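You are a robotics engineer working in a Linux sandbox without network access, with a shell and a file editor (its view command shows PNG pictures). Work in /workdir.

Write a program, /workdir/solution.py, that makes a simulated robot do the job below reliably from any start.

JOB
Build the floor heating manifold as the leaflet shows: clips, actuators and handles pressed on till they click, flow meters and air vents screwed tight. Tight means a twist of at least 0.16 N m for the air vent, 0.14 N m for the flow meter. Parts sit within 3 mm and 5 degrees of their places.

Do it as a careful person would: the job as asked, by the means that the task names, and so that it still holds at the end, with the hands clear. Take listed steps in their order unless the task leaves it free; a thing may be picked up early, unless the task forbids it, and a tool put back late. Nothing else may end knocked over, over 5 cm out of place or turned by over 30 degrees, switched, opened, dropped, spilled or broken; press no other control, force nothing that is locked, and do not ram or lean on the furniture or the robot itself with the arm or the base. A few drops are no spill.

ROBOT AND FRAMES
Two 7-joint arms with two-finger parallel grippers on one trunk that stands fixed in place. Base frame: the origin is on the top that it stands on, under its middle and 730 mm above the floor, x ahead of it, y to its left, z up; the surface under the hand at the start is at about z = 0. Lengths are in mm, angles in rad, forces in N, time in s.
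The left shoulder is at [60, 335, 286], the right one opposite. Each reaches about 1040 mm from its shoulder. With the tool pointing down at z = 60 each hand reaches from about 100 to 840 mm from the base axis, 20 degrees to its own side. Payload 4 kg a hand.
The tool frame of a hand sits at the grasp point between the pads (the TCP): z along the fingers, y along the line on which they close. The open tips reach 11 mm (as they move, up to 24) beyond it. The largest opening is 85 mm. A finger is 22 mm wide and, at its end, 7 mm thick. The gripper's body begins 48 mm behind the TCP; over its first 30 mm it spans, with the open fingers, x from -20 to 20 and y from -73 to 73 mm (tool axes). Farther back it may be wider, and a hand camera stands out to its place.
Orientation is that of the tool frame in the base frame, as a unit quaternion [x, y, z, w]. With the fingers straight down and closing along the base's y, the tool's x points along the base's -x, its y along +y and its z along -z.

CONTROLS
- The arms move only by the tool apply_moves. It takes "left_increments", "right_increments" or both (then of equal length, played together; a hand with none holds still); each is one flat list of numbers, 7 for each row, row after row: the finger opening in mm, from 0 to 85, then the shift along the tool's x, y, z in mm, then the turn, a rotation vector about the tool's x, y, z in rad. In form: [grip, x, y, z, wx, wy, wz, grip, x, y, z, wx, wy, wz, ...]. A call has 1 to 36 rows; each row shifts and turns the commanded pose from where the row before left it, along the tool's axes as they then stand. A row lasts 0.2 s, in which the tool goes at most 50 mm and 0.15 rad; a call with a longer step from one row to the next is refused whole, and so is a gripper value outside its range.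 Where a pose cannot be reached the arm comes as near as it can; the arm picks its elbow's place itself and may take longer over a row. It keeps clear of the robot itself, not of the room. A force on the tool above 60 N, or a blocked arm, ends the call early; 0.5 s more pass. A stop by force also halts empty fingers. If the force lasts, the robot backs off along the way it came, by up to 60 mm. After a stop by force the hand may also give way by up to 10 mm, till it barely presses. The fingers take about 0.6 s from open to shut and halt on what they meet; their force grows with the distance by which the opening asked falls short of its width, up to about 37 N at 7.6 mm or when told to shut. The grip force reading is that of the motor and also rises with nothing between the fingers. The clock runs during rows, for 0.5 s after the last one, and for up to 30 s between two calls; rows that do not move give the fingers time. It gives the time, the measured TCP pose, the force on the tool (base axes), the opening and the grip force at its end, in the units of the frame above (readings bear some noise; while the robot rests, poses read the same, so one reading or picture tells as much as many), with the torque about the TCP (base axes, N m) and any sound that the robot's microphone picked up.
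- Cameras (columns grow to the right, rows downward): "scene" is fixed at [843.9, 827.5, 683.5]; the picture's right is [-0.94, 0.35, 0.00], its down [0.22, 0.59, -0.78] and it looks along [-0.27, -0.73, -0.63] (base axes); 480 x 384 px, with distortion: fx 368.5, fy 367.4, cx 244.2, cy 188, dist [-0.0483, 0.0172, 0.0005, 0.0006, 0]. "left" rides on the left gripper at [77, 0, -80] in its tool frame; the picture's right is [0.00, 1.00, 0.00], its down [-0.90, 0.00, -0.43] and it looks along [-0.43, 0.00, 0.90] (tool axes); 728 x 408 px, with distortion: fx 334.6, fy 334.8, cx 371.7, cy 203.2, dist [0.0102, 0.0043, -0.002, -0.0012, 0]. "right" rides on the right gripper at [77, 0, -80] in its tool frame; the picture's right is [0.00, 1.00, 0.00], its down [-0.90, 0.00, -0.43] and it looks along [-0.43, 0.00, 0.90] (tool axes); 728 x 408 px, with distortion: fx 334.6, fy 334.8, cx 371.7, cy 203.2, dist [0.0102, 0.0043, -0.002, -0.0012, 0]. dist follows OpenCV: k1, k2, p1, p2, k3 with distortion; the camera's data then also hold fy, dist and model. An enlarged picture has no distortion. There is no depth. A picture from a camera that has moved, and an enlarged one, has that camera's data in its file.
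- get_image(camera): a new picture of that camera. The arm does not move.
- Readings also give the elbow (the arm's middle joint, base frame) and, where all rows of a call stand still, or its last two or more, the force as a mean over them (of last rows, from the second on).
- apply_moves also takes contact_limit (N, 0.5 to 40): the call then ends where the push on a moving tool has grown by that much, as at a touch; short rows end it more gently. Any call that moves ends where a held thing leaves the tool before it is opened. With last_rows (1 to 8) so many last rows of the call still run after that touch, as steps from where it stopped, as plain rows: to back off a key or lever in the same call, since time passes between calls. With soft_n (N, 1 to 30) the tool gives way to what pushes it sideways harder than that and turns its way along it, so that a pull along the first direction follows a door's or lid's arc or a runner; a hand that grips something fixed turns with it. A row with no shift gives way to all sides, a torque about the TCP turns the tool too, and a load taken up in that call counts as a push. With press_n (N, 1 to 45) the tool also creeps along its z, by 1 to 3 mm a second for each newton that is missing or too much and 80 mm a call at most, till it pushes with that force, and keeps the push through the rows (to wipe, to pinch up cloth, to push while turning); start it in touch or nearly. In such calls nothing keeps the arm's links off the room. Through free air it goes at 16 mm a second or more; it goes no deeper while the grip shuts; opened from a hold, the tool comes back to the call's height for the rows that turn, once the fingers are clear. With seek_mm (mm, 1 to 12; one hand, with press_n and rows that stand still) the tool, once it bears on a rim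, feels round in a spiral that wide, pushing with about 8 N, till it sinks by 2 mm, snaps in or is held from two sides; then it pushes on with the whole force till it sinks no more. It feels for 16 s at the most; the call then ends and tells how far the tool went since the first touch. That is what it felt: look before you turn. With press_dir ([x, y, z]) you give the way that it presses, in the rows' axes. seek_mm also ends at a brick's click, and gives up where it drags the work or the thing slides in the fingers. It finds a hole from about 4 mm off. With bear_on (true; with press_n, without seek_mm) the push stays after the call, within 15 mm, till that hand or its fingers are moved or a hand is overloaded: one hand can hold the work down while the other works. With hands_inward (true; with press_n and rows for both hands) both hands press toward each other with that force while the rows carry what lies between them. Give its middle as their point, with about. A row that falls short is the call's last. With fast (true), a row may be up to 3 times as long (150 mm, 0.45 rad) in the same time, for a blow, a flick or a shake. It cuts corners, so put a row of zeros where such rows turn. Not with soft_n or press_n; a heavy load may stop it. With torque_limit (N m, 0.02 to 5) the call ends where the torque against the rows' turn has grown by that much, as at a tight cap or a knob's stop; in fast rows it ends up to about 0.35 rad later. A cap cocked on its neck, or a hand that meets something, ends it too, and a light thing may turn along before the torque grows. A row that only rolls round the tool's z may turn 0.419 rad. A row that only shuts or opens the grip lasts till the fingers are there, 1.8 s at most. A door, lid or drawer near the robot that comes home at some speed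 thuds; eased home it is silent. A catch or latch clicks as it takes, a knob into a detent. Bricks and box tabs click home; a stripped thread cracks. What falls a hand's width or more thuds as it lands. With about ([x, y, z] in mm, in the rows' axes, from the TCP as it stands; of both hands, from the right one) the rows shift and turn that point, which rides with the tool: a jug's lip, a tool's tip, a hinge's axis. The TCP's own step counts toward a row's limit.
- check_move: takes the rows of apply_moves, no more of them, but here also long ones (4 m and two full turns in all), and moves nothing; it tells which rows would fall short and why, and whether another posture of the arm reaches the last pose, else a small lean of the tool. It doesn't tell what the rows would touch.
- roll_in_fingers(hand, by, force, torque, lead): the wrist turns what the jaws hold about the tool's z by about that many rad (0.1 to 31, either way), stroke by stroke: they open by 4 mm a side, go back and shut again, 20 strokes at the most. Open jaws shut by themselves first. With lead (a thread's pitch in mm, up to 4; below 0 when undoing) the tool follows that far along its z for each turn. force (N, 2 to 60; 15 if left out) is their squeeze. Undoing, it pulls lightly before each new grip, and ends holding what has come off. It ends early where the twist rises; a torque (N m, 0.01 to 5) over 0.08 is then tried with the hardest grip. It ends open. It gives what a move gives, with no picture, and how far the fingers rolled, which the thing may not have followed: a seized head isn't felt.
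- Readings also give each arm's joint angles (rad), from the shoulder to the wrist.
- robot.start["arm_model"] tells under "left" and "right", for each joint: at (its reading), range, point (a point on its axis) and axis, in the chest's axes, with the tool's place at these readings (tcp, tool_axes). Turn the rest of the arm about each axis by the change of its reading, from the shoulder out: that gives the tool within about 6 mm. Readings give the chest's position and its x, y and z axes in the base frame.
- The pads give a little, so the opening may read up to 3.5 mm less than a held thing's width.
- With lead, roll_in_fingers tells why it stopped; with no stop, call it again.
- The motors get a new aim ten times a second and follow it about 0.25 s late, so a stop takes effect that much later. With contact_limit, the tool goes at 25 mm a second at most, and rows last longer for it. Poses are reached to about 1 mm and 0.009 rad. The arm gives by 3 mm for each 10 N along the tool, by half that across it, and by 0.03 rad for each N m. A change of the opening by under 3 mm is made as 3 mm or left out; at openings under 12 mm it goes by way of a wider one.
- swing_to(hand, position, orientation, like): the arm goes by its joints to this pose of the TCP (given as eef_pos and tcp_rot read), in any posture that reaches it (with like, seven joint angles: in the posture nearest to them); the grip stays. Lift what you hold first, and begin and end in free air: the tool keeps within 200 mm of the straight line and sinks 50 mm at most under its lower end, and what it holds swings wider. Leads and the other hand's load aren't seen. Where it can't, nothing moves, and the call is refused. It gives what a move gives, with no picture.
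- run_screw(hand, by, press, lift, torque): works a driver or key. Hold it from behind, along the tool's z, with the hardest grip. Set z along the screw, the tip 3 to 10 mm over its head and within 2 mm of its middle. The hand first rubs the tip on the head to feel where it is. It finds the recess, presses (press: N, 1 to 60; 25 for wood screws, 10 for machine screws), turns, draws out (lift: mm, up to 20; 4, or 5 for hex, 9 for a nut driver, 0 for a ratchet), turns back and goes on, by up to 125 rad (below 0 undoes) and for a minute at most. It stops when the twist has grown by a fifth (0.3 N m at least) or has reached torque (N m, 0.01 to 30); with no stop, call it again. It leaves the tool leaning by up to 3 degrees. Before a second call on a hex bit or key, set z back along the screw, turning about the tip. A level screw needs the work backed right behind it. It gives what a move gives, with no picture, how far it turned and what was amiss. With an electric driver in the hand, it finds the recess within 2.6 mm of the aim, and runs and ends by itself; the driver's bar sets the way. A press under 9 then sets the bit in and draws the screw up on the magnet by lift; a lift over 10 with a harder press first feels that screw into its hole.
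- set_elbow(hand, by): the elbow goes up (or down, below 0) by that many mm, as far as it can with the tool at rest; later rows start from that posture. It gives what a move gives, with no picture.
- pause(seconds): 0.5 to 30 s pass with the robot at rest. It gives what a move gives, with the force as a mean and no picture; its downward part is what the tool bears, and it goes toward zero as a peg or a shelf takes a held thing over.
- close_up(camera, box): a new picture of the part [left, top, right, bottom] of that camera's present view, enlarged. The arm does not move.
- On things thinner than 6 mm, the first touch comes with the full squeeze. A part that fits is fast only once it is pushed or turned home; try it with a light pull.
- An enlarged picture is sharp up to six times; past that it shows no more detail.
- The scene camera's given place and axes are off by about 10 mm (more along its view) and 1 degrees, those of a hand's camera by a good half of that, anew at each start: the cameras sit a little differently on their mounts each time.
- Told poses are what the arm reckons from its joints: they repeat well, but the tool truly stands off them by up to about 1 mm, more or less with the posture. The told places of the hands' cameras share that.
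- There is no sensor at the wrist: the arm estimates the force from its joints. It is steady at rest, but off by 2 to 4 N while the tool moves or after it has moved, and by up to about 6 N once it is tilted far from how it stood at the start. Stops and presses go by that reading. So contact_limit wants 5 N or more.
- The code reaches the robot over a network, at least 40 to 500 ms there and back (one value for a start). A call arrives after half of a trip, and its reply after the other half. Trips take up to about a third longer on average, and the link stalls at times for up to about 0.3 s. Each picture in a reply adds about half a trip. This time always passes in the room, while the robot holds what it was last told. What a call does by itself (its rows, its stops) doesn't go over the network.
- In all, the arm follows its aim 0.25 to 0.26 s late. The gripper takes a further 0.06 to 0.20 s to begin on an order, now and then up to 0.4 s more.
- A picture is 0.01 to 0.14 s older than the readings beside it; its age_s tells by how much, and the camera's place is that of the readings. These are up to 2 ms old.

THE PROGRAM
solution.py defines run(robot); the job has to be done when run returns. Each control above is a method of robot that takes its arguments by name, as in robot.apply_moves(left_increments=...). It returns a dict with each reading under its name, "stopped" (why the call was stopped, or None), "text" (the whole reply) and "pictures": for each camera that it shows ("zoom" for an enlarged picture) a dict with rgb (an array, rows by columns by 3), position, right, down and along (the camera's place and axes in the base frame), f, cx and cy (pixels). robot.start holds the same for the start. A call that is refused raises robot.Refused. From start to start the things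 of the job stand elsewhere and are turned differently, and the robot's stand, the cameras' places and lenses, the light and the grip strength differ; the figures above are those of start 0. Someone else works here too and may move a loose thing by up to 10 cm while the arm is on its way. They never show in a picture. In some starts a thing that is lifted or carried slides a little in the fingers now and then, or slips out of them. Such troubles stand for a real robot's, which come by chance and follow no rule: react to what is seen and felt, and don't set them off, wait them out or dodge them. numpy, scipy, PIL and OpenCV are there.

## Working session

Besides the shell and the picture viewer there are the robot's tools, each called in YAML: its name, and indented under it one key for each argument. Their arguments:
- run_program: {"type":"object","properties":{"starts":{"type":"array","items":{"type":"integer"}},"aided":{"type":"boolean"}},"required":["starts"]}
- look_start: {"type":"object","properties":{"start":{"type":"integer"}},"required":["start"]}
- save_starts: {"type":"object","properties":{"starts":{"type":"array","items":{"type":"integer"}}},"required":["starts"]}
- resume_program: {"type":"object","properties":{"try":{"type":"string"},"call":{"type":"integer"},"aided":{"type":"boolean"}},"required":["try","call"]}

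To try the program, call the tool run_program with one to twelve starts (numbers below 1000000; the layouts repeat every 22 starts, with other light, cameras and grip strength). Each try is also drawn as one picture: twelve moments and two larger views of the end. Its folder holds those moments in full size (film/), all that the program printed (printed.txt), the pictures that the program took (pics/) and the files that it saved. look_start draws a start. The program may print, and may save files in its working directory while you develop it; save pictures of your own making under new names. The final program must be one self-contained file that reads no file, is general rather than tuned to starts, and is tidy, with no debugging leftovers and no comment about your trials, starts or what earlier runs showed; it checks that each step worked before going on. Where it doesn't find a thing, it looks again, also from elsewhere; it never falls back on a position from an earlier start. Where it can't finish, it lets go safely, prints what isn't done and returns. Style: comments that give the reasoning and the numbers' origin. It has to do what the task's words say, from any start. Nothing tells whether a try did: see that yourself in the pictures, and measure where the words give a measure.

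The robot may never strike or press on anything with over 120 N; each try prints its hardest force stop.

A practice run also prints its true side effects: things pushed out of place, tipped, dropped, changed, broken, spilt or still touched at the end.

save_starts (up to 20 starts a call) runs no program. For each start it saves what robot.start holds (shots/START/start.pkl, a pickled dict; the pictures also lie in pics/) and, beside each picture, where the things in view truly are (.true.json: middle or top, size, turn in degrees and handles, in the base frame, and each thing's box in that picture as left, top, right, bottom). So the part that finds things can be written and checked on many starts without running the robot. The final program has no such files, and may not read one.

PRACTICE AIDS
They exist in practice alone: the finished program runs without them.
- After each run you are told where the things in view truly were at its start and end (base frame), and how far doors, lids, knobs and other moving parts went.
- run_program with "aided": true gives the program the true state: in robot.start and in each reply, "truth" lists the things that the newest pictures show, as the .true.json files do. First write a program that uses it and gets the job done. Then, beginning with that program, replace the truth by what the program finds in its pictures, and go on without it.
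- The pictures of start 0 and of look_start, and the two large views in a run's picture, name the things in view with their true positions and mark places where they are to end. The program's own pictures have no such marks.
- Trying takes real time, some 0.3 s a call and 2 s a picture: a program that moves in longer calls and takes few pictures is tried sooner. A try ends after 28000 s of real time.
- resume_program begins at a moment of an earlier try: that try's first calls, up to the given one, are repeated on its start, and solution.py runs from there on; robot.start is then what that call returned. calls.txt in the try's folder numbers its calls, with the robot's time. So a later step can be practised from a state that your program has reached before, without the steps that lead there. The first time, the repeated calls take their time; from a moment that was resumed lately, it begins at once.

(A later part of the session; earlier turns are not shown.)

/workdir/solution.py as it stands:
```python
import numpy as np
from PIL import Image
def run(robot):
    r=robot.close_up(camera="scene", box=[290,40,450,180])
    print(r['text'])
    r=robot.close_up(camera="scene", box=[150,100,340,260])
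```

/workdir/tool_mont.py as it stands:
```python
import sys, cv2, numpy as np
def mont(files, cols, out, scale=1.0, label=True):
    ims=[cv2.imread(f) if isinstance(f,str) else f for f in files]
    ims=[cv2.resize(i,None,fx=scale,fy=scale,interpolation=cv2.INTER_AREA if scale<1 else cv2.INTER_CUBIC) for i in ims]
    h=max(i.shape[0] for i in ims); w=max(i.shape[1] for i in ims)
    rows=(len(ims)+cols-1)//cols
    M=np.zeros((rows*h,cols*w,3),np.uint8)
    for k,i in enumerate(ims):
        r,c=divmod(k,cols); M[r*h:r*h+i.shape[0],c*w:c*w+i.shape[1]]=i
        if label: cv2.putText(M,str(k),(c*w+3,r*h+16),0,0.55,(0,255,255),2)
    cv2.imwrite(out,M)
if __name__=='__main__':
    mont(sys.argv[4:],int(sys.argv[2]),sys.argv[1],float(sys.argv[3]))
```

View /workdir/v/m1.png

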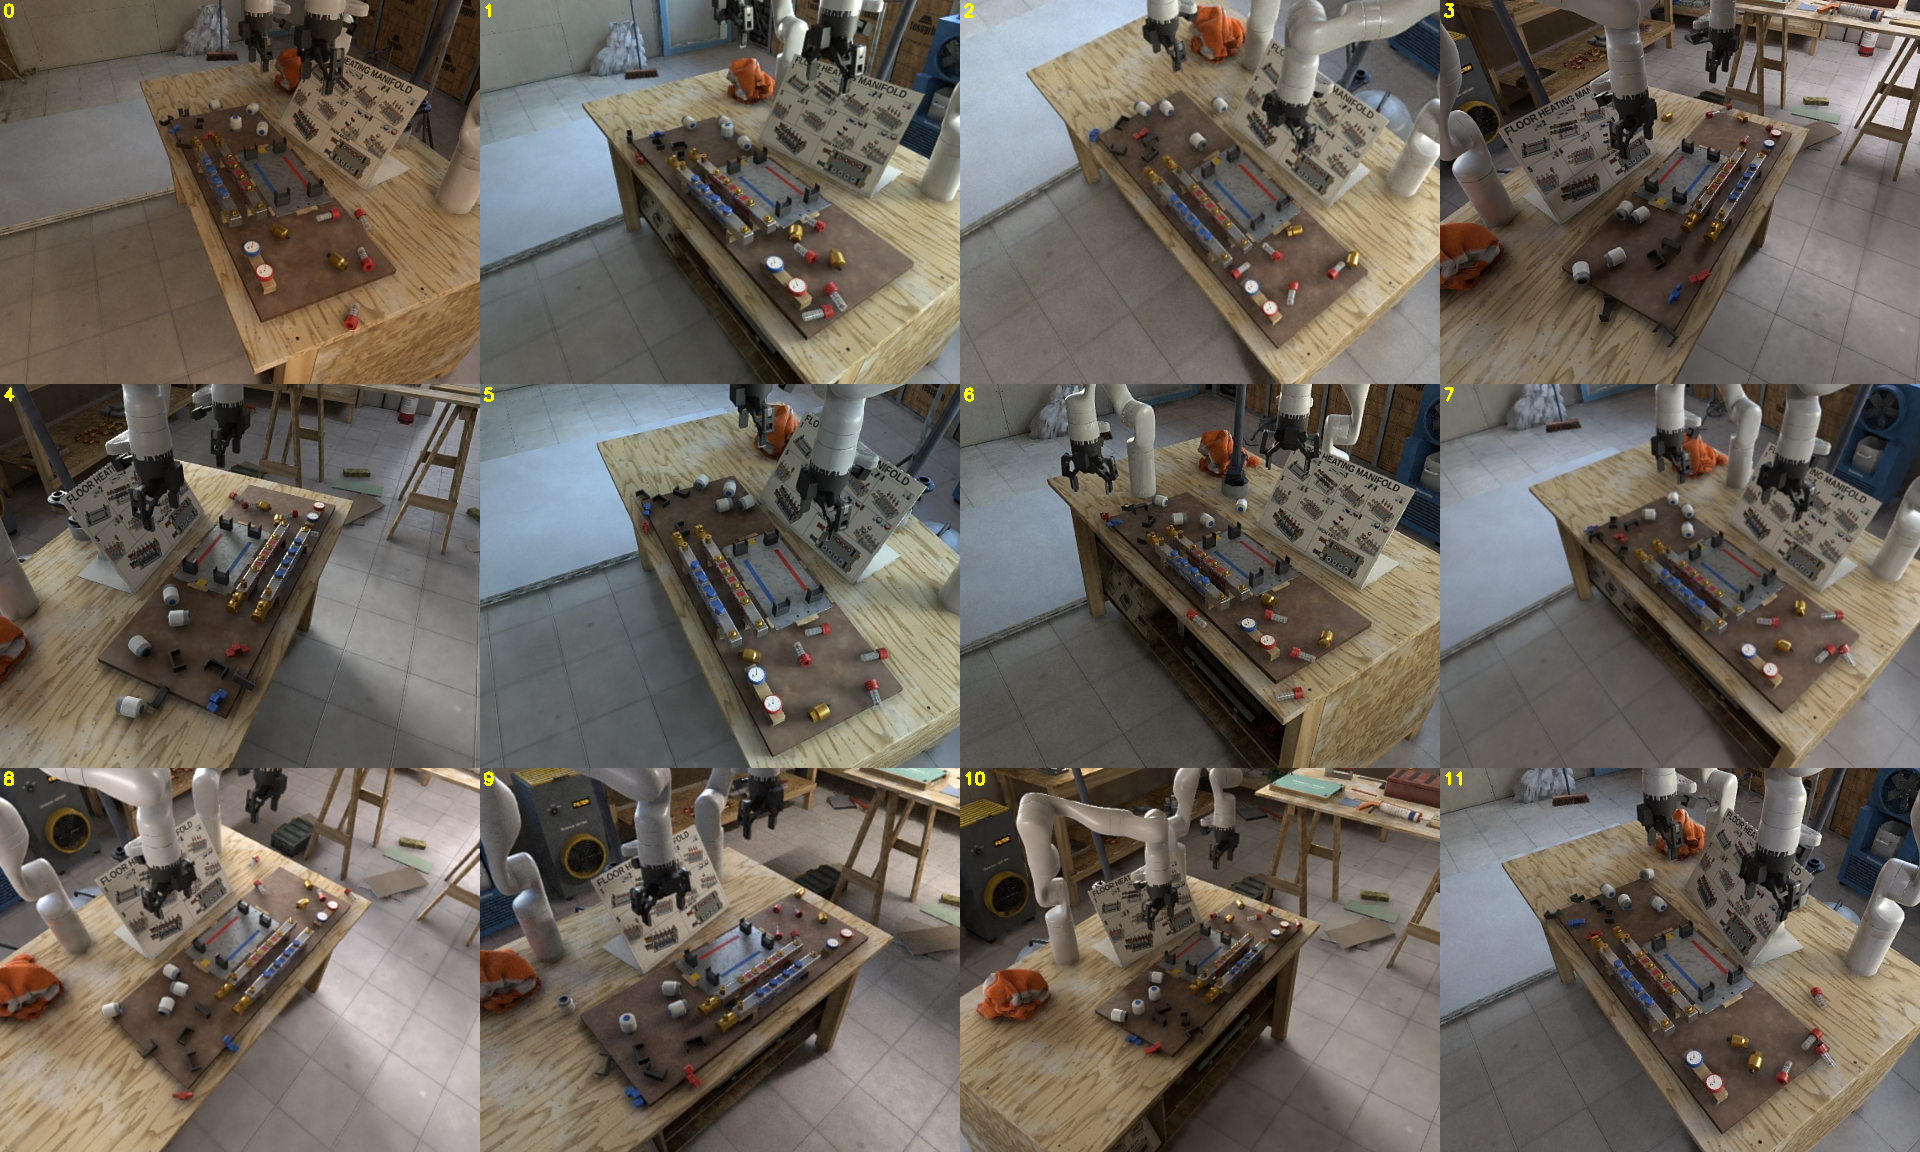

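run_program:
  starts: [0]
  aided: true

```text
start 0: the program ran to its end; ended at 0 s after 2 calls; force stops 0; side effects: none; picture: runs/003_start0/film.png
truly, at the start (base frame, mm): flow bar middle [582.0, 40.0, 52.0], turned 90.0 degrees; dial thermometer middle [642.0, 383.0, 36.0], turned 90.0 degrees; return bar middle [648.0, 40.0, 52.0], turned 90.0 degrees; dial thermometer middle [642.0, 313.0, 36.0], turned 90.0 degrees; saddle clip middle [623.0, -399.0, 22.0], turned 18.0 degrees; saddle clip middle [692.0, -388.0, 9.0], turned 155.0 degrees; saddle clip middle [593.0, -297.0, 24.0], turned -21.0 degrees; saddle clip middle [672.0, -190.0, 24.0], turned 29.0 degrees; flow meter middle [333.0, 303.0, 11.0], turned 172.0 degrees; flow meter middle [508.0, 519.0, 11.0], turned -48.0 degrees; flow meter middle [421.0, 269.0, 26.0], turned -43.0 degrees; flow meter middle [412.0, 416.0, 26.0], turned -175.0 degrees; air vent middle [554.0, 279.0, 30.0], turned -159.0 degrees; air vent middle [477.0, 402.0, 30.0], turned -158.0 degrees; loop actuator middle [485.0, -222.0, 40.0], turned 90.0 degrees; loop actuator middle [497.0, -413.0, 19.0], turned -87.0 degrees
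truly, at the end (base frame, mm): flow bar middle [582.0, 40.0, 52.0], turned 90.0 degrees; dial thermometer middle [642.0, 383.0, 36.0], turned 90.0 degrees; return bar middle [648.0, 40.0, 52.0], turned 90.0 degrees; dial thermometer middle [642.0, 313.0, 36.0], turned 90.0 degrees; saddle clip middle [623.0, -399.0, 22.0], turned 18.0 degrees; saddle clip middle [692.0, -388.0, 9.0], turned 155.0 degrees; saddle clip middle [593.0, -297.0, 24.0], turned -21.0 degrees; saddle clip middle [672.0, -190.0, 24.0], turned 29.0 degrees; flow meter middle [333.0, 303.0, 11.0], turned 172.0 degrees; flow meter middle [508.0, 519.0, 11.0], turned -48.0 degrees; flow meter middle [421.0, 269.0, 26.0], turned -43.0 degrees; flow meter middle [412.0, 416.0, 26.0], turned -175.0 degrees; air vent middle [554.0, 279.0, 30.0], turned -159.0 degrees; air vent middle [477.0, 402.0, 30.0], turned -158.0 degrees; loop actuator middle [485.0, -222.0, 40.0], turned 90.0 degrees; loop actuator middle [497.0, -413.0, 19.0], turned -87.0 degrees
2.68 times; it has an f, cx and cy of its own
```

```bash
cd /workdir; ls -R runs/003_start0 | head -40; cat runs/003_start0/printed.txt; cat runs/003_start0/calls.txt
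```

```text
runs/003_start0:
calls.txt
film
film.png
pics
printed.txt
solution.py

runs/003_start0/film:
00_0s.png
01_0s.png
02_0s.png
03_0s.png
04_0s.png
05_0s.png
06_0s.png
07_0s.png
08_0s.png
09_0s.png
10_0s.png
11_0s.png

runs/003_start0/pics:
000_left.json
000_left.png
000_right.json
000_right.png
000_scene.json
000_scene.png
001_zoom.json
001_zoom.png
002_zoom.json
002_zoom.png
2.68 times; it has an f, cx and cy of its own
1 0.1 s close_up
2 0.1 s close_up
```

View /workdir/runs/003_start0/film.png

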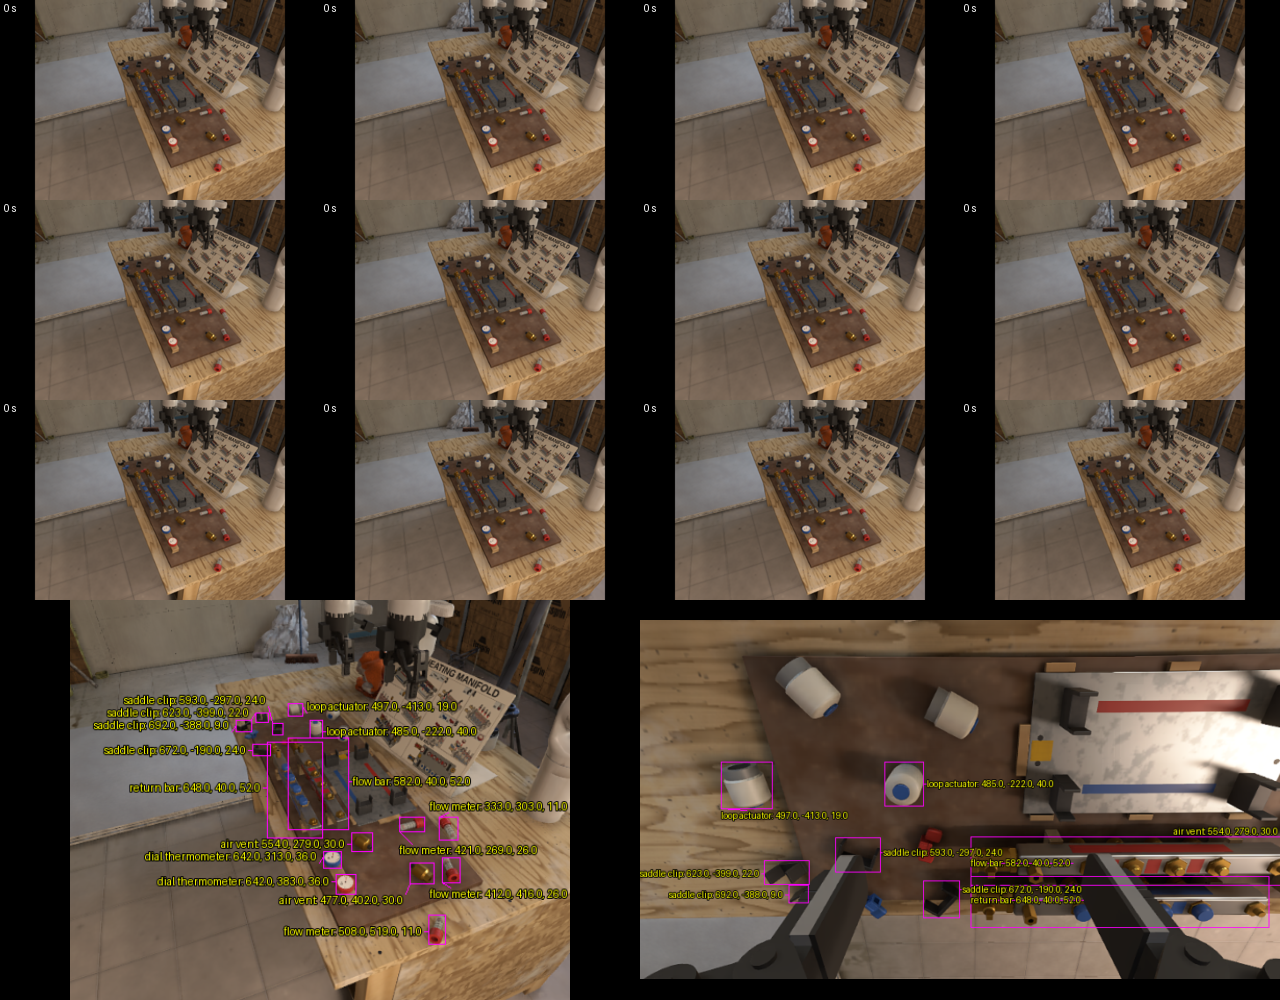

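View /workdir/runs/003_start0/pics/001_zoom.png

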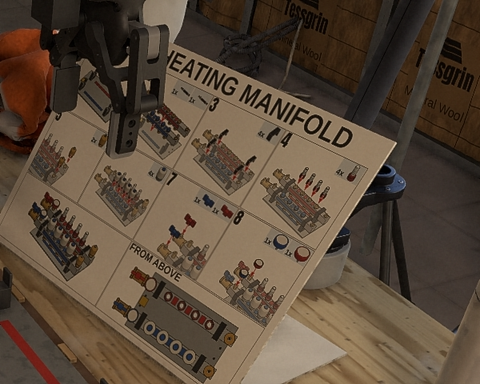

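View /workdir/runs/003_start0/pics/002_zoom.png

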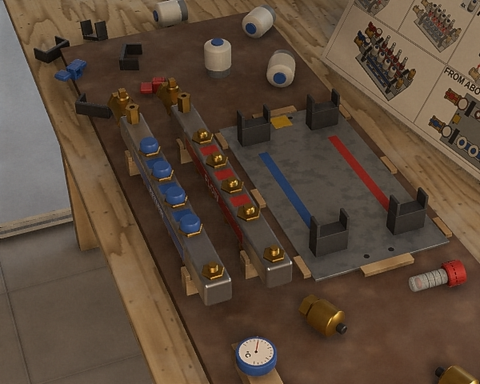

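```bash
cd /workdir; mkdir -p dev; cat > dev/base0.py <<'E'
import numpy as np, cv2, pickle
from scipy.spatial.transform import Rotation as Rot
def unit(v):
    v=np.asarray(v,float); return v/np.linalg.norm(v)
def down(yaw=0.0, pitch=0.0):
    return Rot.from_euler('z',yaw).as_matrix()@Rot.from_euler('y',pitch).as_matrix()@np.diag([-1.,1,-1])
class Arm:
    def __init__(s,robot,side,st):
        s.r=robot; s.side=side; s.st=st
        s.sync(); s.grip=85.
    def sync(s):
        d=s.st['d']; s.p=np.array(d[s.side+'_eef_pos'],float); s.R=Rot.from_quat(d[s.side+'_tcp_rot']).as_matrix()
    def upd(s,d):
        s.st['d']={**s.st['d'],**d}; return d
    def rows(s,p,R,grip,step=45,turn=0.14):
        rv=Rot.from_matrix(s.R.T@R).as_rotvec(); n=max(1,int(np.ceil(max(np.linalg.norm(p-s.p)/step,np.linalg.norm(rv)/turn))))
        out=[]
        for i in range(n):
            Ri=s.R@Rot.from_rotvec(rv*i/n).as_matrix()
            out.append([grip,*(Ri.T@(p-s.p)/n),*(rv/n)])
        return out
    def go(s,p=None,R=None,grip=None,step=45,turn=0.14,**kw):
        p=s.p if p is None else np.array(p,float); R=s.R if R is None else R
        if grip is not None: s.grip=grip
        rows=s.rows(p,R,s.grip,step,turn)
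        for i in range(0,len(rows),36):
            d=s.upd(s.r.apply_moves(**{s.side+'_increments':[float(x) for r in rows[i:i+36] for x in r]},**kw))
            if d['stopped']: print('STOP',d['stopped']); break
        s.sync()
        return d
    def swing(s,p,R,like=None):
        kw={} if like is None else {'like':list(like)}
        d=s.upd(s.r.swing_to(hand=s.side,position=[float(x) for x in p],orientation=[float(x) for x in Rot.from_matrix(R).as_quat()],**kw)); s.sync(); return d
E
cat dev/base0.py > solution.py; cat >> solution.py <<'E'
def run(robot):
    st={'d':robot.start}
    L=Arm(robot,'left',st); R=Arm(robot,'right',st)
    d=R.go([450,-350,350]); print(d['text']); print(d.keys(), d['pictures'].keys())
    L.go([480,40,330]); 
    L.go(R=down(np.pi/2)); print(st['d']['left_joint angles'])
    L.go(R=down(np.pi*0.98)); print(st['d']['left_joint angles'])
    d=L.go([500,40,250],down(np.pi*0.999,-0.6)); print(d['text'])
    robot.get_image(camera='left')
    for y in (0,100,200):
        for x in (130,280,430):
            robot.close_up(camera='left',box=[x,y,x+200,y+112])
E
```

```text
(no output)
```

run_program:
  starts: [0]
  aided: true

```text
start 0: the program ran to its end; ended at 14 s after 15 calls; force stops 0; side effects: none; picture: runs/004_start0/film.png
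truly, at the start (base frame, mm): flow bar middle [582.0, 40.0, 52.0], turned 90.0 degrees; dial thermometer middle [642.0, 383.0, 36.0], turned 90.0 degrees; return bar middle [648.0, 40.0, 52.0], turned 90.0 degrees; dial thermometer middle [642.0, 313.0, 36.0], turned 90.0 degrees; saddle clip middle [623.0, -399.0, 22.0], turned 18.0 degrees; saddle clip middle [692.0, -388.0, 9.0], turned 155.0 degrees; saddle clip middle [593.0, -297.0, 24.0], turned -21.0 degrees; saddle clip middle [672.0, -190.0, 24.0], turned 29.0 degrees; flow meter middle [333.0, 303.0, 11.0], turned 172.0 degrees; flow meter middle [508.0, 519.0, 11.0], turned -48.0 degrees; flow meter middle [421.0, 269.0, 26.0], turned -43.0 degrees; flow meter middle [412.0, 416.0, 26.0], turned -175.0 degrees; air vent middle [554.0, 279.0, 30.0], turned -159.0 degrees; air vent middle [477.0, 402.0, 30.0], turned -158.0 degrees; loop actuator middle [485.0, -222.0, 40.0], turned 90.0 degrees; loop actuator middle [497.0, -413.0, 19.0], turned -87.0 degrees
truly, at the end (base frame, mm): flow bar middle [582.0, 40.0, 52.0], turned 90.0 degrees; dial thermometer middle [642.0, 383.0, 36.0], turned 90.0 degrees; return bar middle [648.0, 40.0, 52.0], turned 90.0 degrees; dial thermometer middle [642.0, 313.0, 36.0], turned 90.0 degrees; saddle clip middle [623.0, -399.0, 22.0], turned 18.0 degrees; saddle clip middle [692.0, -388.0, 9.0], turned 155.0 degrees; saddle clip middle [593.0, -297.0, 24.0], turned -21.0 degrees; saddle clip middle [672.0, -190.0, 24.0], turned 29.0 degrees; flow meter middle [333.0, 303.0, 11.0], turned 172.0 degrees; flow meter middle [508.0, 519.0, 11.0], turned -48.0 degrees; flow meter middle [421.0, 269.0, 26.0], turned -43.0 degrees; flow meter middle [412.0, 416.0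, 26.0], turned -175.0 degrees; air vent middle [554.0, 279.0, 30.0], turned -159.0 degrees; air vent middle [477.0, 402.0, 30.0], turned -158.0 degrees; loop actuator middle [485.0, -222.0, 40.0], turned 90.0 degrees; loop actuator middle [497.0, -413.0, 19.0], turned -87.0 degrees
clock: 1.6
left_eef_pos: [430.7, 160.9, 337.5]
left_tcp_rot: [0.0, 1.0, 0.0, 0.0]
left_contact_force: [-0.1, 0.3, -0.4]
left_ft_torque: [-0.05, -0.02, 0.0]
left_opening: 85.2
left_grasp_force: 0.1
left_joint angles: [-0.016, 0.284, -0.597, 1.477, 0.159, 1.429, 2.557]
left_elbow: [175.2, 338.0, 691.0]
right_eef_pos: [450.0, -351.0, 350.2]
right_tcp_rot: [0.0, 1.0, 0.002, 0.001]
right_contact_force: [1.8, 0.7, 1.1]
right_ft_torque: [-0.1, 0.24, -0.11]
right_opening: 85.2
right_grasp_force: 0.1
right_joint angles: [-0.497, 0.23, -0.562, 1.494, 0.119, 1.45, 3.075]
right_elbow: [138.0, -379.9, 695.9]
right joints allow a turn about the tool's z of: [6.283, 0.0]
chest position: [0.1, 0.0, 285.8]
chest axes: [[1.0, -0.0001, 0.0], [0.0001, 1.0, 0.0], [0.0, 0.0, 1.0]]
dict_keys(['stopped', 'text', 'clock', 'left_eef_pos', 'left_tcp_rot', 'left_contact_force', 'left_ft_torque', 'left_opening', 'left_grasp_force', 'left_joint angles', 'left_elbow', 'right_eef_pos', 'right_tcp_rot', 'right_contact_force', 'right_ft_torque', 'right_opening', 'right_grasp_force', 'right_joint angles', 'right_elbow', "right joints allow a turn about the tool's z of", 'chest position', 'chest axes', 'truth', 'pictures']) dict_keys([])
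[0.466, 0.501, -0.246, 1.138, 0.117, 1.515, 0.881]
[0.639, 0.483, 0.068, 1.145, -0.033, 1.513, -0.52]
clock: 12.9
left_eef_pos: [498.8, 42.0, 250.3]
left_tcp_rot: [0.959, 0.005, -0.283, 0.013]
left_contact_force: [-0.5, 1.9, 0.4]
left_ft_torque: [-0.18, -0.19, 0.27]
left_opening: 85.2
left_grasp_force: 0.1
left_joint angles: [0.382, 1.005, -0.183, 0.581, -0.162, 2.049, -0.571]
left_elbow: [391.0, 203.0, 511.9]
right_eef_pos: [450.0, -350.7, 350.5]
right_tcp_rot: [0.0, 1.0, 0.0, 0.0]
right_contact_force: [1.7, 0.0, 1.4]
right_ft_torque: [-0.02, 0.19, -0.13]
right_opening: 85.2
right_grasp_force: 0.0
right_joint angles: [-0.494, 0.23, -0.562, 1.494, 0.124, 1.452, 3.07]
right_elbow: [139.0, -379.9, 695.7]
left joints allow a turn about the tool's z of: [0.0, 0.0]
chest position: [0.1, 0.0, 285.8]
chest axes: [[1.0, -0.0001, 0.0], [0.0001, 1.0, 0.0], [0.0, 0.0, 1.0]]
```

```bash
cd /workdir; ls runs/004_start0/pics; python3 tool_mont.py v/m1.png 3 0.9 runs/004_start0/pics/*zoom.png; python3 tool_mont.py v/m2.png 1 1.5 $(ls runs/004_start0/pics/*left.png | tail -1)
```

```text
000_left.json
000_left.png
000_right.json
000_right.png
000_scene.json
000_scene.png
008_left.json
008_left.png
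009_zoom.json
009_zoom.png
010_zoom.json
010_zoom.png
011_zoom.json
011_zoom.png
012_zoom.json
012_zoom.png
013_zoom.json
013_zoom.png
014_zoom.json
014_zoom.png
015_zoom.json
015_zoom.png
016_zoom.json
016_zoom.png
017_zoom.json
017_zoom.png
```

View /workdir/v/m2.png

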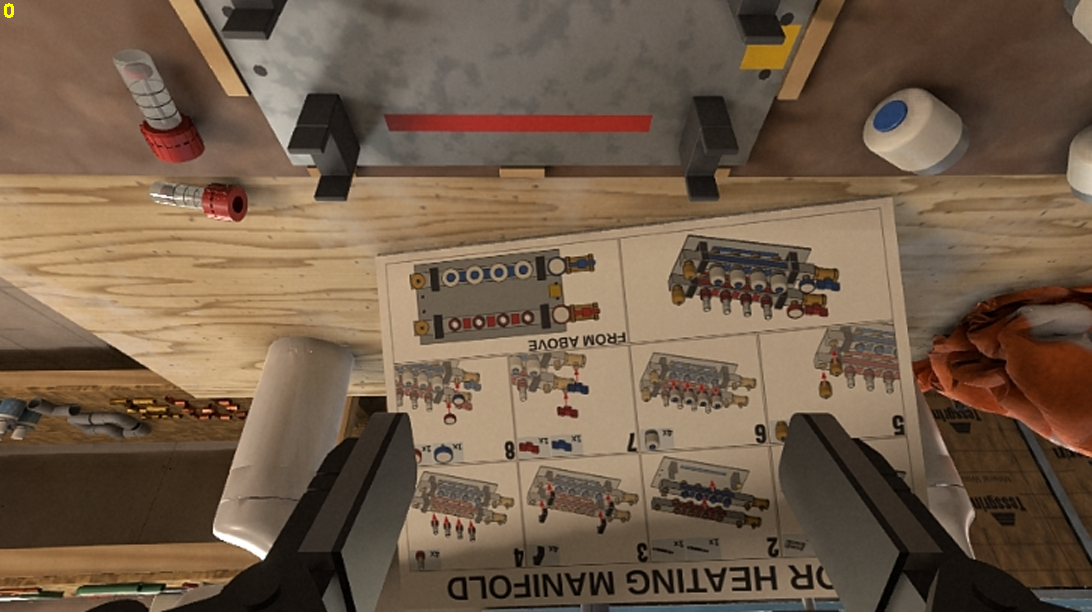

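```bash
cd /workdir; cat dev/base0.py > solution.py; cat >> solution.py <<'E'
def run(robot):
    st={'d':robot.start}
    L=Arm(robot,'left',st); R=Arm(robot,'right',st)
    d=R.go([450,-350,350],down(0.3))
    L.go([480,40,330]); 
    L.go(R=down(np.pi/2))
    L.go(R=down(np.pi*0.98))
    d=L.go([330,20,290],down(np.pi*0.999,-0.55)); print(d['text'])
    robot.get_image(camera='left')
    for y in (40,130,220):
        for x in (150,290,430):
            robot.close_up(camera='left',box=[x,y,x+180,y+101])
E
```

```text
(no output)
```

run_program:
  starts: [0]

```text
start 0: the program ran to its end; ended at 11 s after 15 calls; force stops 0; side effects: none; picture: runs/005_start0/film.png
truly, at the start (base frame, mm): flow bar middle [582.0, 40.0, 52.0], turned 90.0 degrees; dial thermometer middle [642.0, 383.0, 36.0], turned 90.0 degrees; return bar middle [648.0, 40.0, 52.0], turned 90.0 degrees; dial thermometer middle [642.0, 313.0, 36.0], turned 90.0 degrees; saddle clip middle [623.0, -399.0, 22.0], turned 18.0 degrees; saddle clip middle [692.0, -388.0, 9.0], turned 155.0 degrees; saddle clip middle [593.0, -297.0, 24.0], turned -21.0 degrees; saddle clip middle [672.0, -190.0, 24.0], turned 29.0 degrees; flow meter middle [333.0, 303.0, 11.0], turned 172.0 degrees; flow meter middle [508.0, 519.0, 11.0], turned -48.0 degrees; flow meter middle [421.0, 269.0, 26.0], turned -43.0 degrees; flow meter middle [412.0, 416.0, 26.0], turned -175.0 degrees; air vent middle [554.0, 279.0, 30.0], turned -159.0 degrees; air vent middle [477.0, 402.0, 30.0], turned -158.0 degrees; loop actuator middle [485.0, -222.0, 40.0], turned 90.0 degrees; loop actuator middle [497.0, -413.0, 19.0], turned -87.0 degrees
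truly, at the end (base frame, mm): flow bar middle [582.0, 40.0, 52.0], turned 90.0 degrees; dial thermometer middle [642.0, 383.0, 36.0], turned 90.0 degrees; return bar middle [648.0, 40.0, 52.0], turned 90.0 degrees; dial thermometer middle [642.0, 313.0, 36.0], turned 90.0 degrees; saddle clip middle [623.0, -399.0, 22.0], turned 18.0 degrees; saddle clip middle [692.0, -388.0, 9.0], turned 155.0 degrees; saddle clip middle [593.0, -297.0, 24.0], turned -21.0 degrees; saddle clip middle [672.0, -190.0, 24.0], turned 29.0 degrees; flow meter middle [333.0, 303.0, 11.0], turned 172.0 degrees; flow meter middle [508.0, 519.0, 11.0], turned -48.0 degrees; flow meter middle [421.0, 269.0, 26.0], turned -43.0 degrees; flow meter middle [412.0, 416.0, 26.0], turned -175.0 degrees; air vent middle [554.0, 279.0, 30.0], turned -159.0 degrees; air vent middle [477.0, 402.0, 30.0], turned -158.0 degrees; loop actuator middle [485.0, -222.0, 40.0], turned 90.0 degrees; loop actuator middle [497.0, -413.0, 19.0], turned -87.0 degrees
clock: 10.6
left_eef_pos: [330.1, 20.5, 290.5]
left_tcp_rot: [0.963, -0.002, -0.27, 0.0]
left_contact_force: [1.1, 1.4, 0.3]
left_ft_torque: [-0.1, -0.08, 0.12]
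left_opening: 85.2
left_grasp_force: 0.1
left_joint angles: [0.628, 0.572, 0.012, 1.271, -0.316, 1.752, -0.599]
left_elbow: [248.0, 200.1, 639.1]
right_eef_pos: [450.6, -350.3, 350.3]
right_tcp_rot: [-0.148, 0.989, 0.002, -0.001]
right_contact_force: [0.9, -0.8, 1.3]
right_ft_torque: [0.14, 0.07, -0.05]
right_opening: 85.2
right_grasp_force: 0.0
right_joint angles: [-0.897, 0.443, -1.286, 1.478, 0.421, 1.536, 3.06]
right_elbow: [161.0, -472.9, 668.9]
left joints allow a turn about the tool's z of: [4.712, -2.967]
chest position: [0.1, 0.0, 285.8]
chest axes: [[1.0, 0.0, 0.0], [0.0, 1.0, 0.0], [0.0, 0.0, 1.0]]
```

```bash
cd /workdir; python3 - <<'E'
import cv2,glob
from tool_mont import mont
fs=sorted(glob.glob('runs/005_start0/pics/*zoom.png'))[::-1]
mont([cv2.rotate(cv2.imread(f),cv2.ROTATE_180) for f in fs],3,'v/m1.png',0.9)
f=sorted(glob.glob('runs/005_start0/pics/*left.png'))[-1]
mont([cv2.rotate(cv2.imread(f),cv2.ROTATE_180)],1,'v/m2.png',1.5)
E
```

```text
(no output)
```

View /workdir/v/m1.png

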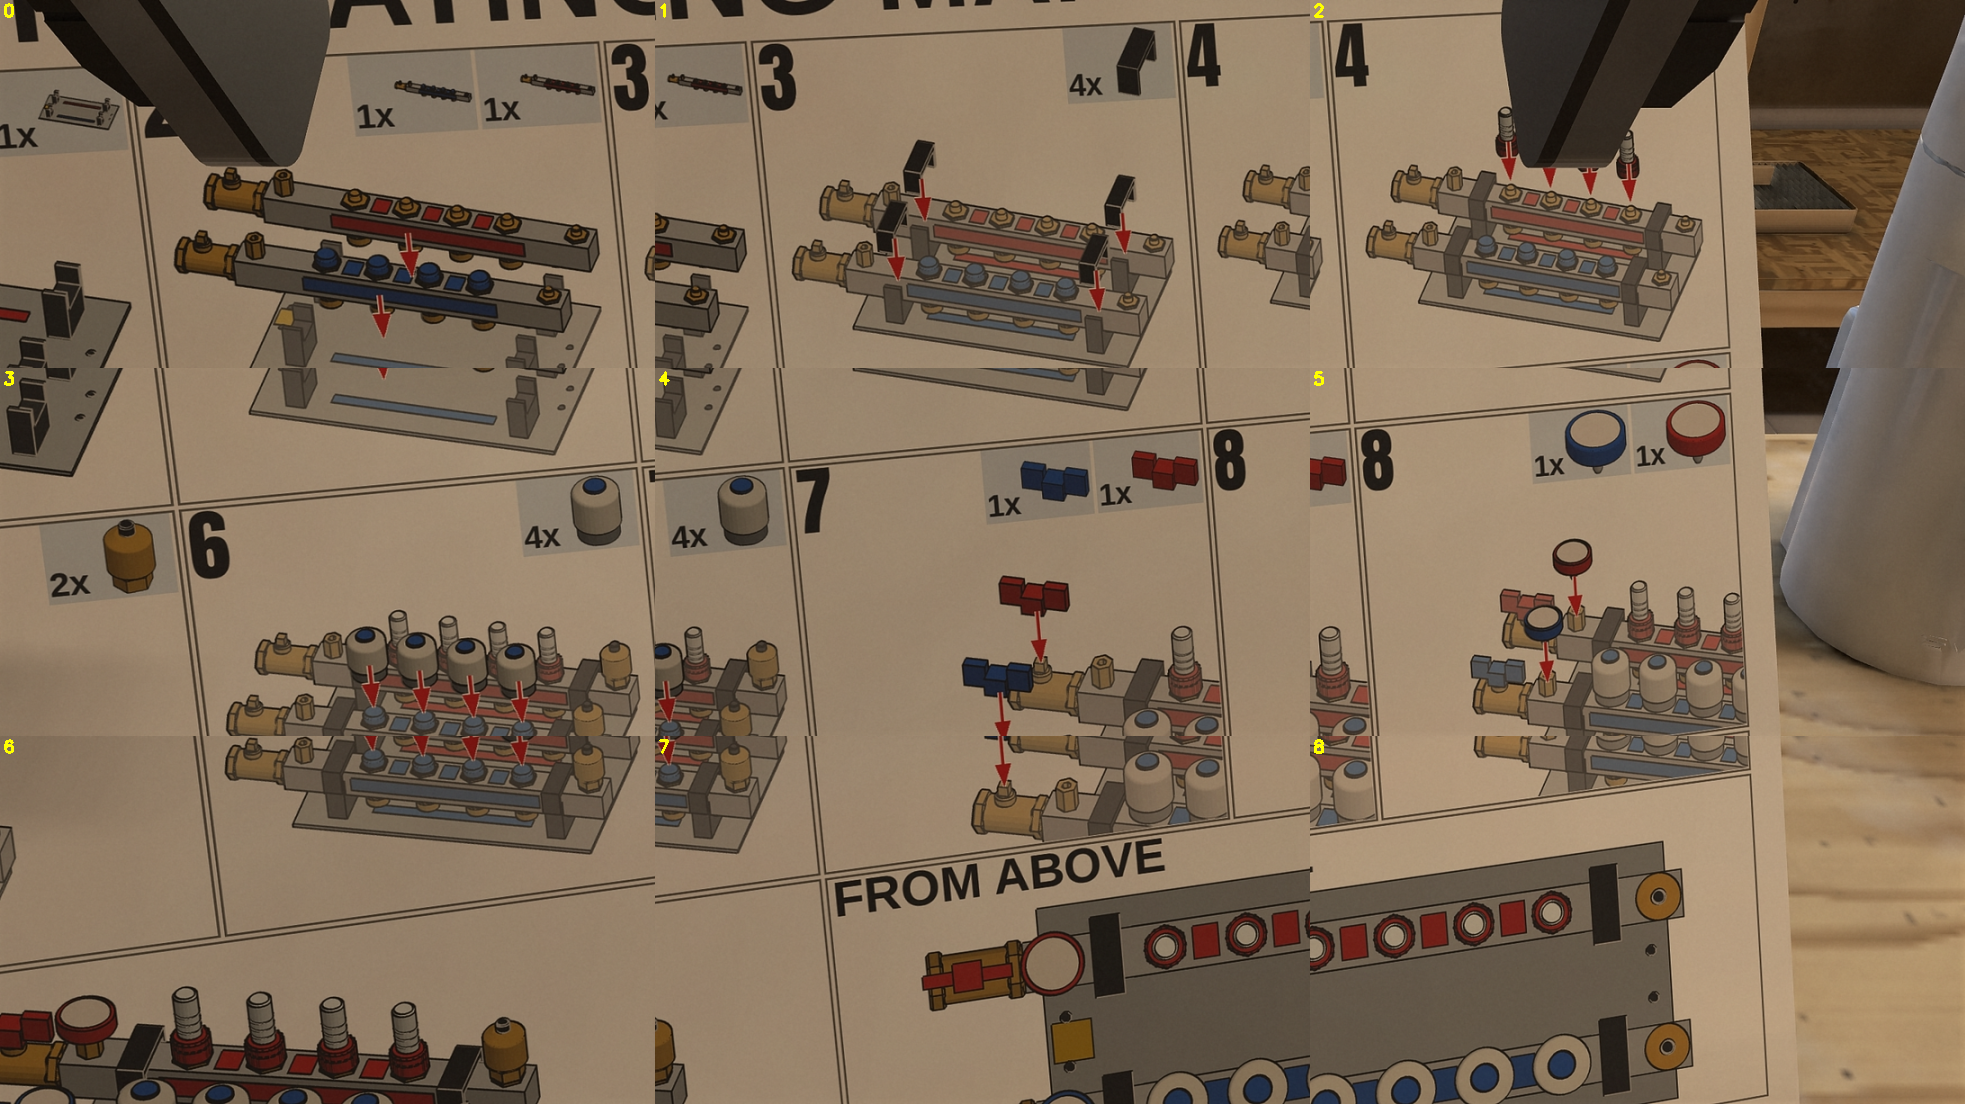

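View /workdir/v/m2.png

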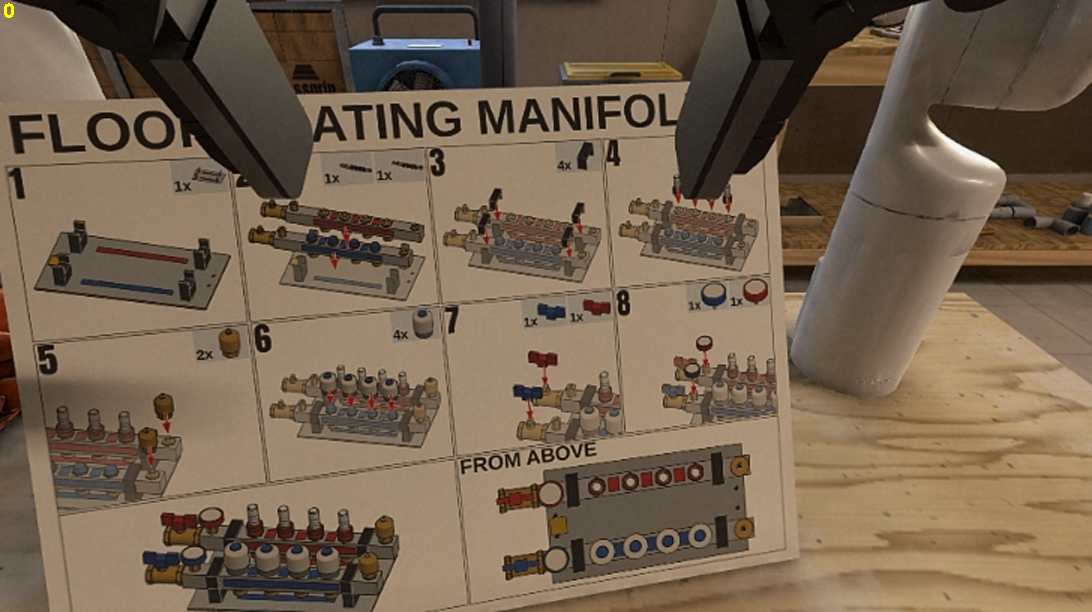

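```bash
cd /workdir
cat >> dev/base0.py <<'E'
def proj(pic,P):
    q=np.array([pic['right'],pic['down'],pic['along']])@(np.array(P,float)-pic['position'])
    return np.array([pic['cx']+pic['f']*q[0]/q[2],pic['cy']+pic['f']*q[1]/q[2]]),q[2]
def zoomat(robot,arm,P,size,log=None,name=''):
    d=arm.st['d']; R=arm.R
    pic=dict(position=arm.p+R@[77,0,-80],right=R@[0,1,0],down=R@[-.903,0,-.429],along=R@[-.429,0,.903],f=334.6,cx=371.7,cy=203.2)
    (u,v),z=proj(pic,P); h=max(34,size/2*334.6/z); w=h*728/408
    u=np.clip(u,w,728-w); v=np.clip(v,h,408-h)
    r=robot.close_up(camera=arm.side,box=[int(u-w),int(v-h),int(u+w),int(v+h)])
    if log is not None: log.append((name,arm.side,arm.p.copy(),arm.R.copy(),r['pictures']['zoom']))
    return r
def lookat(arm,P,dist,yaw,elev,off=0.25):
    # camera at distance dist from P, sight line elev below horizontal, P seen 'off' rad above the picture's middle
    pitch=-(np.pi/2-elev-0.4434+off)
    R=down(yaw,pitch)
    sight=Rot.from_euler('z',yaw).as_matrix()@[np.cos(elev),0,-np.sin(elev)]
    c=np.array(P,float)-dist*sight
    return c-R@[77,0,-80],R
E
cat dev/base0.py > solution.py; cat >> solution.py <<'E'
def run(robot):
    st={'d':robot.start}; log=[]
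    L=Arm(robot,'left',st); R=Arm(robot,'right',st)
    def view(A,P,dist,yaw,elev,targets):
        p,Rm=lookat(A,P,dist,yaw,np.radians(elev))
        A.go(p,Rm); d=A.go(); print(A.side,np.round(p),np.round(A.p),d[A.side+'_joint angles'])
        r=robot.get_image(camera=A.side); log.append(('full',A.side,A.p.copy(),A.R.copy(),r['pictures'][A.side]))
        for n,Q,s in targets: zoomat(robot,A,Q,s,log,n)
    tl=[('meter',[421,269,26],70),('vent',[554,279,30],70),('therm',[642,345,36],80),('barend',[615,190,60],110)]
    view(L,[540,280,30],260,0,85,tl)
    view(L,[560,280,30],260,0,50,tl)
    view(L,[560,280,30],260,np.pi/2,60,tl)
    view(L,[560,280,30],260,np.pi,60,tl)
    L.go([450,350,300],down(np.pi/2))
    tr=[('act',[485,-222,40],70),('act2',[497,-413,19],70),('clip',[593,-297,24],60),('hred',[590,-195,24],60),('hblue',[690,-290,24],60),('valve',[615,-110,60],110)]
    view(R,[560,-260,30],270,0.4,85,tr)
    view(R,[580,-260,30],270,0.4,55,tr)
    view(R,[580,-260,30],270,np.pi/2,55,tr)
    view(R,[580,-260,30],270,np.pi,60,tr)
    tp=[('sad1',[415,-65,40],80),('sad2',[500,-65,40],80),('valve',[615,-110,60],110),('mid',[615,20,60],110),('sad3',[500,170,40],80)]
    view(R,[520,0,30],300,np.pi/2,60,tp)
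    view(R,[520,0,30],300,0.6,80,tp)
    pickle.dump(log,open('geo.pkl','wb'))
E
```

```text
(no output)
```

run_program:
  starts: [0]
  aided: true

```text
start 0: the program ran to its end; ended at 38 s after 81 calls; force stops 0; side effects: none; picture: runs/006_start0/film.png
truly, at the start (base frame, mm): flow bar middle [582.0, 40.0, 52.0], turned 90.0 degrees; dial thermometer middle [642.0, 383.0, 36.0], turned 90.0 degrees; return bar middle [648.0, 40.0, 52.0], turned 90.0 degrees; dial thermometer middle [642.0, 313.0, 36.0], turned 90.0 degrees; saddle clip middle [623.0, -399.0, 22.0], turned 18.0 degrees; saddle clip middle [692.0, -388.0, 9.0], turned 155.0 degrees; saddle clip middle [593.0, -297.0, 24.0], turned -21.0 degrees; saddle clip middle [672.0, -190.0, 24.0], turned 29.0 degrees; flow meter middle [333.0, 303.0, 11.0], turned 172.0 degrees; flow meter middle [508.0, 519.0, 11.0], turned -48.0 degrees; flow meter middle [421.0, 269.0, 26.0], turned -43.0 degrees; flow meter middle [412.0, 416.0, 26.0], turned -175.0 degrees; air vent middle [554.0, 279.0, 30.0], turned -159.0 degrees; air vent middle [477.0, 402.0, 30.0], turned -158.0 degrees; loop actuator middle [485.0, -222.0, 40.0], turned 90.0 degrees; loop actuator middle [497.0, -413.0, 19.0], turned -87.0 degrees
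truly, at the end (base frame, mm): flow bar middle [582.0, 40.0, 52.0], turned 90.0 degrees; dial thermometer middle [642.0, 383.0, 36.0], turned 90.0 degrees; return bar middle [648.0, 40.0, 52.0], turned 90.0 degrees; dial thermometer middle [642.0, 313.0, 36.0], turned 90.0 degrees; saddle clip middle [623.0, -399.0, 22.0], turned 18.0 degrees; saddle clip middle [692.0, -388.0, 9.0], turned 155.0 degrees; saddle clip middle [593.0, -297.0, 24.0], turned -21.0 degrees; saddle clip middle [672.0, -190.0, 24.0], turned 29.0 degrees; flow meter middle [333.0, 303.0, 11.0], turned 172.0 degrees; flow meter middle [508.0, 519.0, 11.0], turned -48.0 degrees; flow meter middle [421.0, 269.0, 26.0], turned -43.0 degrees; flow meter middle [412.0, 416.0, 26.0], turned -175.0 degrees; air vent middle [554.0, 279.0, 30.0], turned -159.0 degrees; air vent middle [477.0, 402.0, 30.0], turned -158.0 degrees; loop actuator middle [485.0, -222.0, 40.0], turned 90.0 degrees; loop actuator middle [497.0, -413.0, 19.0], turned -87.0 degrees
left [585. 280. 201.] [585. 280. 201.] [-0.157, 0.731, -0.483, 1.222, 0.3, 1.367, 2.829]
left [499. 280. 196.] [499. 280. 197.] [-0.389, 0.255, -0.654, 2.18, 0.785, 0.356, 2.243]
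left [560. 249. 204.] [560. 248. 205.] [0.215, 0.641, -0.236, 1.365, 0.457, 1.319, 1.004]
left [591. 280. 204.] [591. 281. 205.] [0.087, 0.876, 0.035, 0.878, -0.049, 1.716, -0.061]
right [ 601. -243.  211.] [ 601. -242.  211.] [-0.138, 0.817, -0.691, 1.103, 0.483, 1.484, 3.06]
right [ 532. -280.  209.] [ 532. -280.  210.] [-0.815, 0.532, -1.155, 1.957, 0.71, 0.625, 2.85]
right [ 580. -312.  209.] [ 556. -297.  209.] [-0.637, 1.637, -2.367, 1.728, 1.548, 1.95, 3.06]
right [ 616. -260.  213.] [ 555. -297.  209.] [-0.585, 1.681, -2.456, 1.733, 1.6, 2.044, 3.053]
right [520. -51. 239.] [ 550. -267.  212.] [-0.52, 1.667, -2.45, 1.714, 1.581, 2.051, 3.061]
right [539.  13. 244.] [539.  14. 243.] [0.209, 1.143, -1.587, 0.935, 1.22, 1.852, 2.548]
```

```bash
cd /workdir; ls runs/006_start0 ; python3 - <<'E'
import pickle,cv2
from tool_mont import mont
import glob
log=pickle.load(open(glob.glob('runs/006_start0/**/geo.pkl',recursive=True)[0],'rb'))
print([(i,l[0]) for i,l in enumerate(log)])
im=lambda i:log[i][4]['rgb'][:,:,::-1].copy()
mont([im(i) for i in (1,2,3,6,7,8,11,12,13,16,17,18)],3,'v/m1.png',0.9)
mont([im(i) for i in (21,22,23,24,25,26,28,29,30,31,32,33)],3,'v/m2.png',0.9)
E
```

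```text
calls.txt
film
film.png
geo.pkl
pics
printed.txt
solution.py
[(0, 'full'), (1, 'meter'), (2, 'vent'), (3, 'therm'), (4, 'barend'), (5, 'full'), (6, 'meter'), (7, 'vent'), (8, 'therm'), (9, 'barend'), (10, 'full'), (11, 'meter'), (12, 'vent'), (13, 'therm'), (14, 'barend'), (15, 'full'), (16, 'meter'), (17, 'vent'), (18, 'therm'), (19, 'barend'), (20, 'full'), (21, 'act'), (22, 'act2'), (23, 'clip'), (24, 'hred'), (25, 'hblue'), (26, 'valve'), (27, 'full'), (28, 'act'), (29, 'act2'), (30, 'clip'), (31, 'hred'), (32, 'hblue'), (33, 'valve'), (34, 'full'), (35, 'act'), (36, 'act2'), (37, 'clip'), (38, 'hred'), (39, 'hblue'), (40, 'valve'), (41, 'full'), (42, 'act'), (43, 'act2'), (44, 'clip'), (45, 'hred'), (46, 'hblue'), (47, 'valve'), (48, 'full'), (49, 'sad1'), (50, 'sad2'), (51, 'valve'), (52, 'mid'), (53, 'sad3'), (54, 'full'), (55, 'sad1'), (56, 'sad2'), (57, 'valve'), (58, 'mid'), (59, 'sad3')]
```

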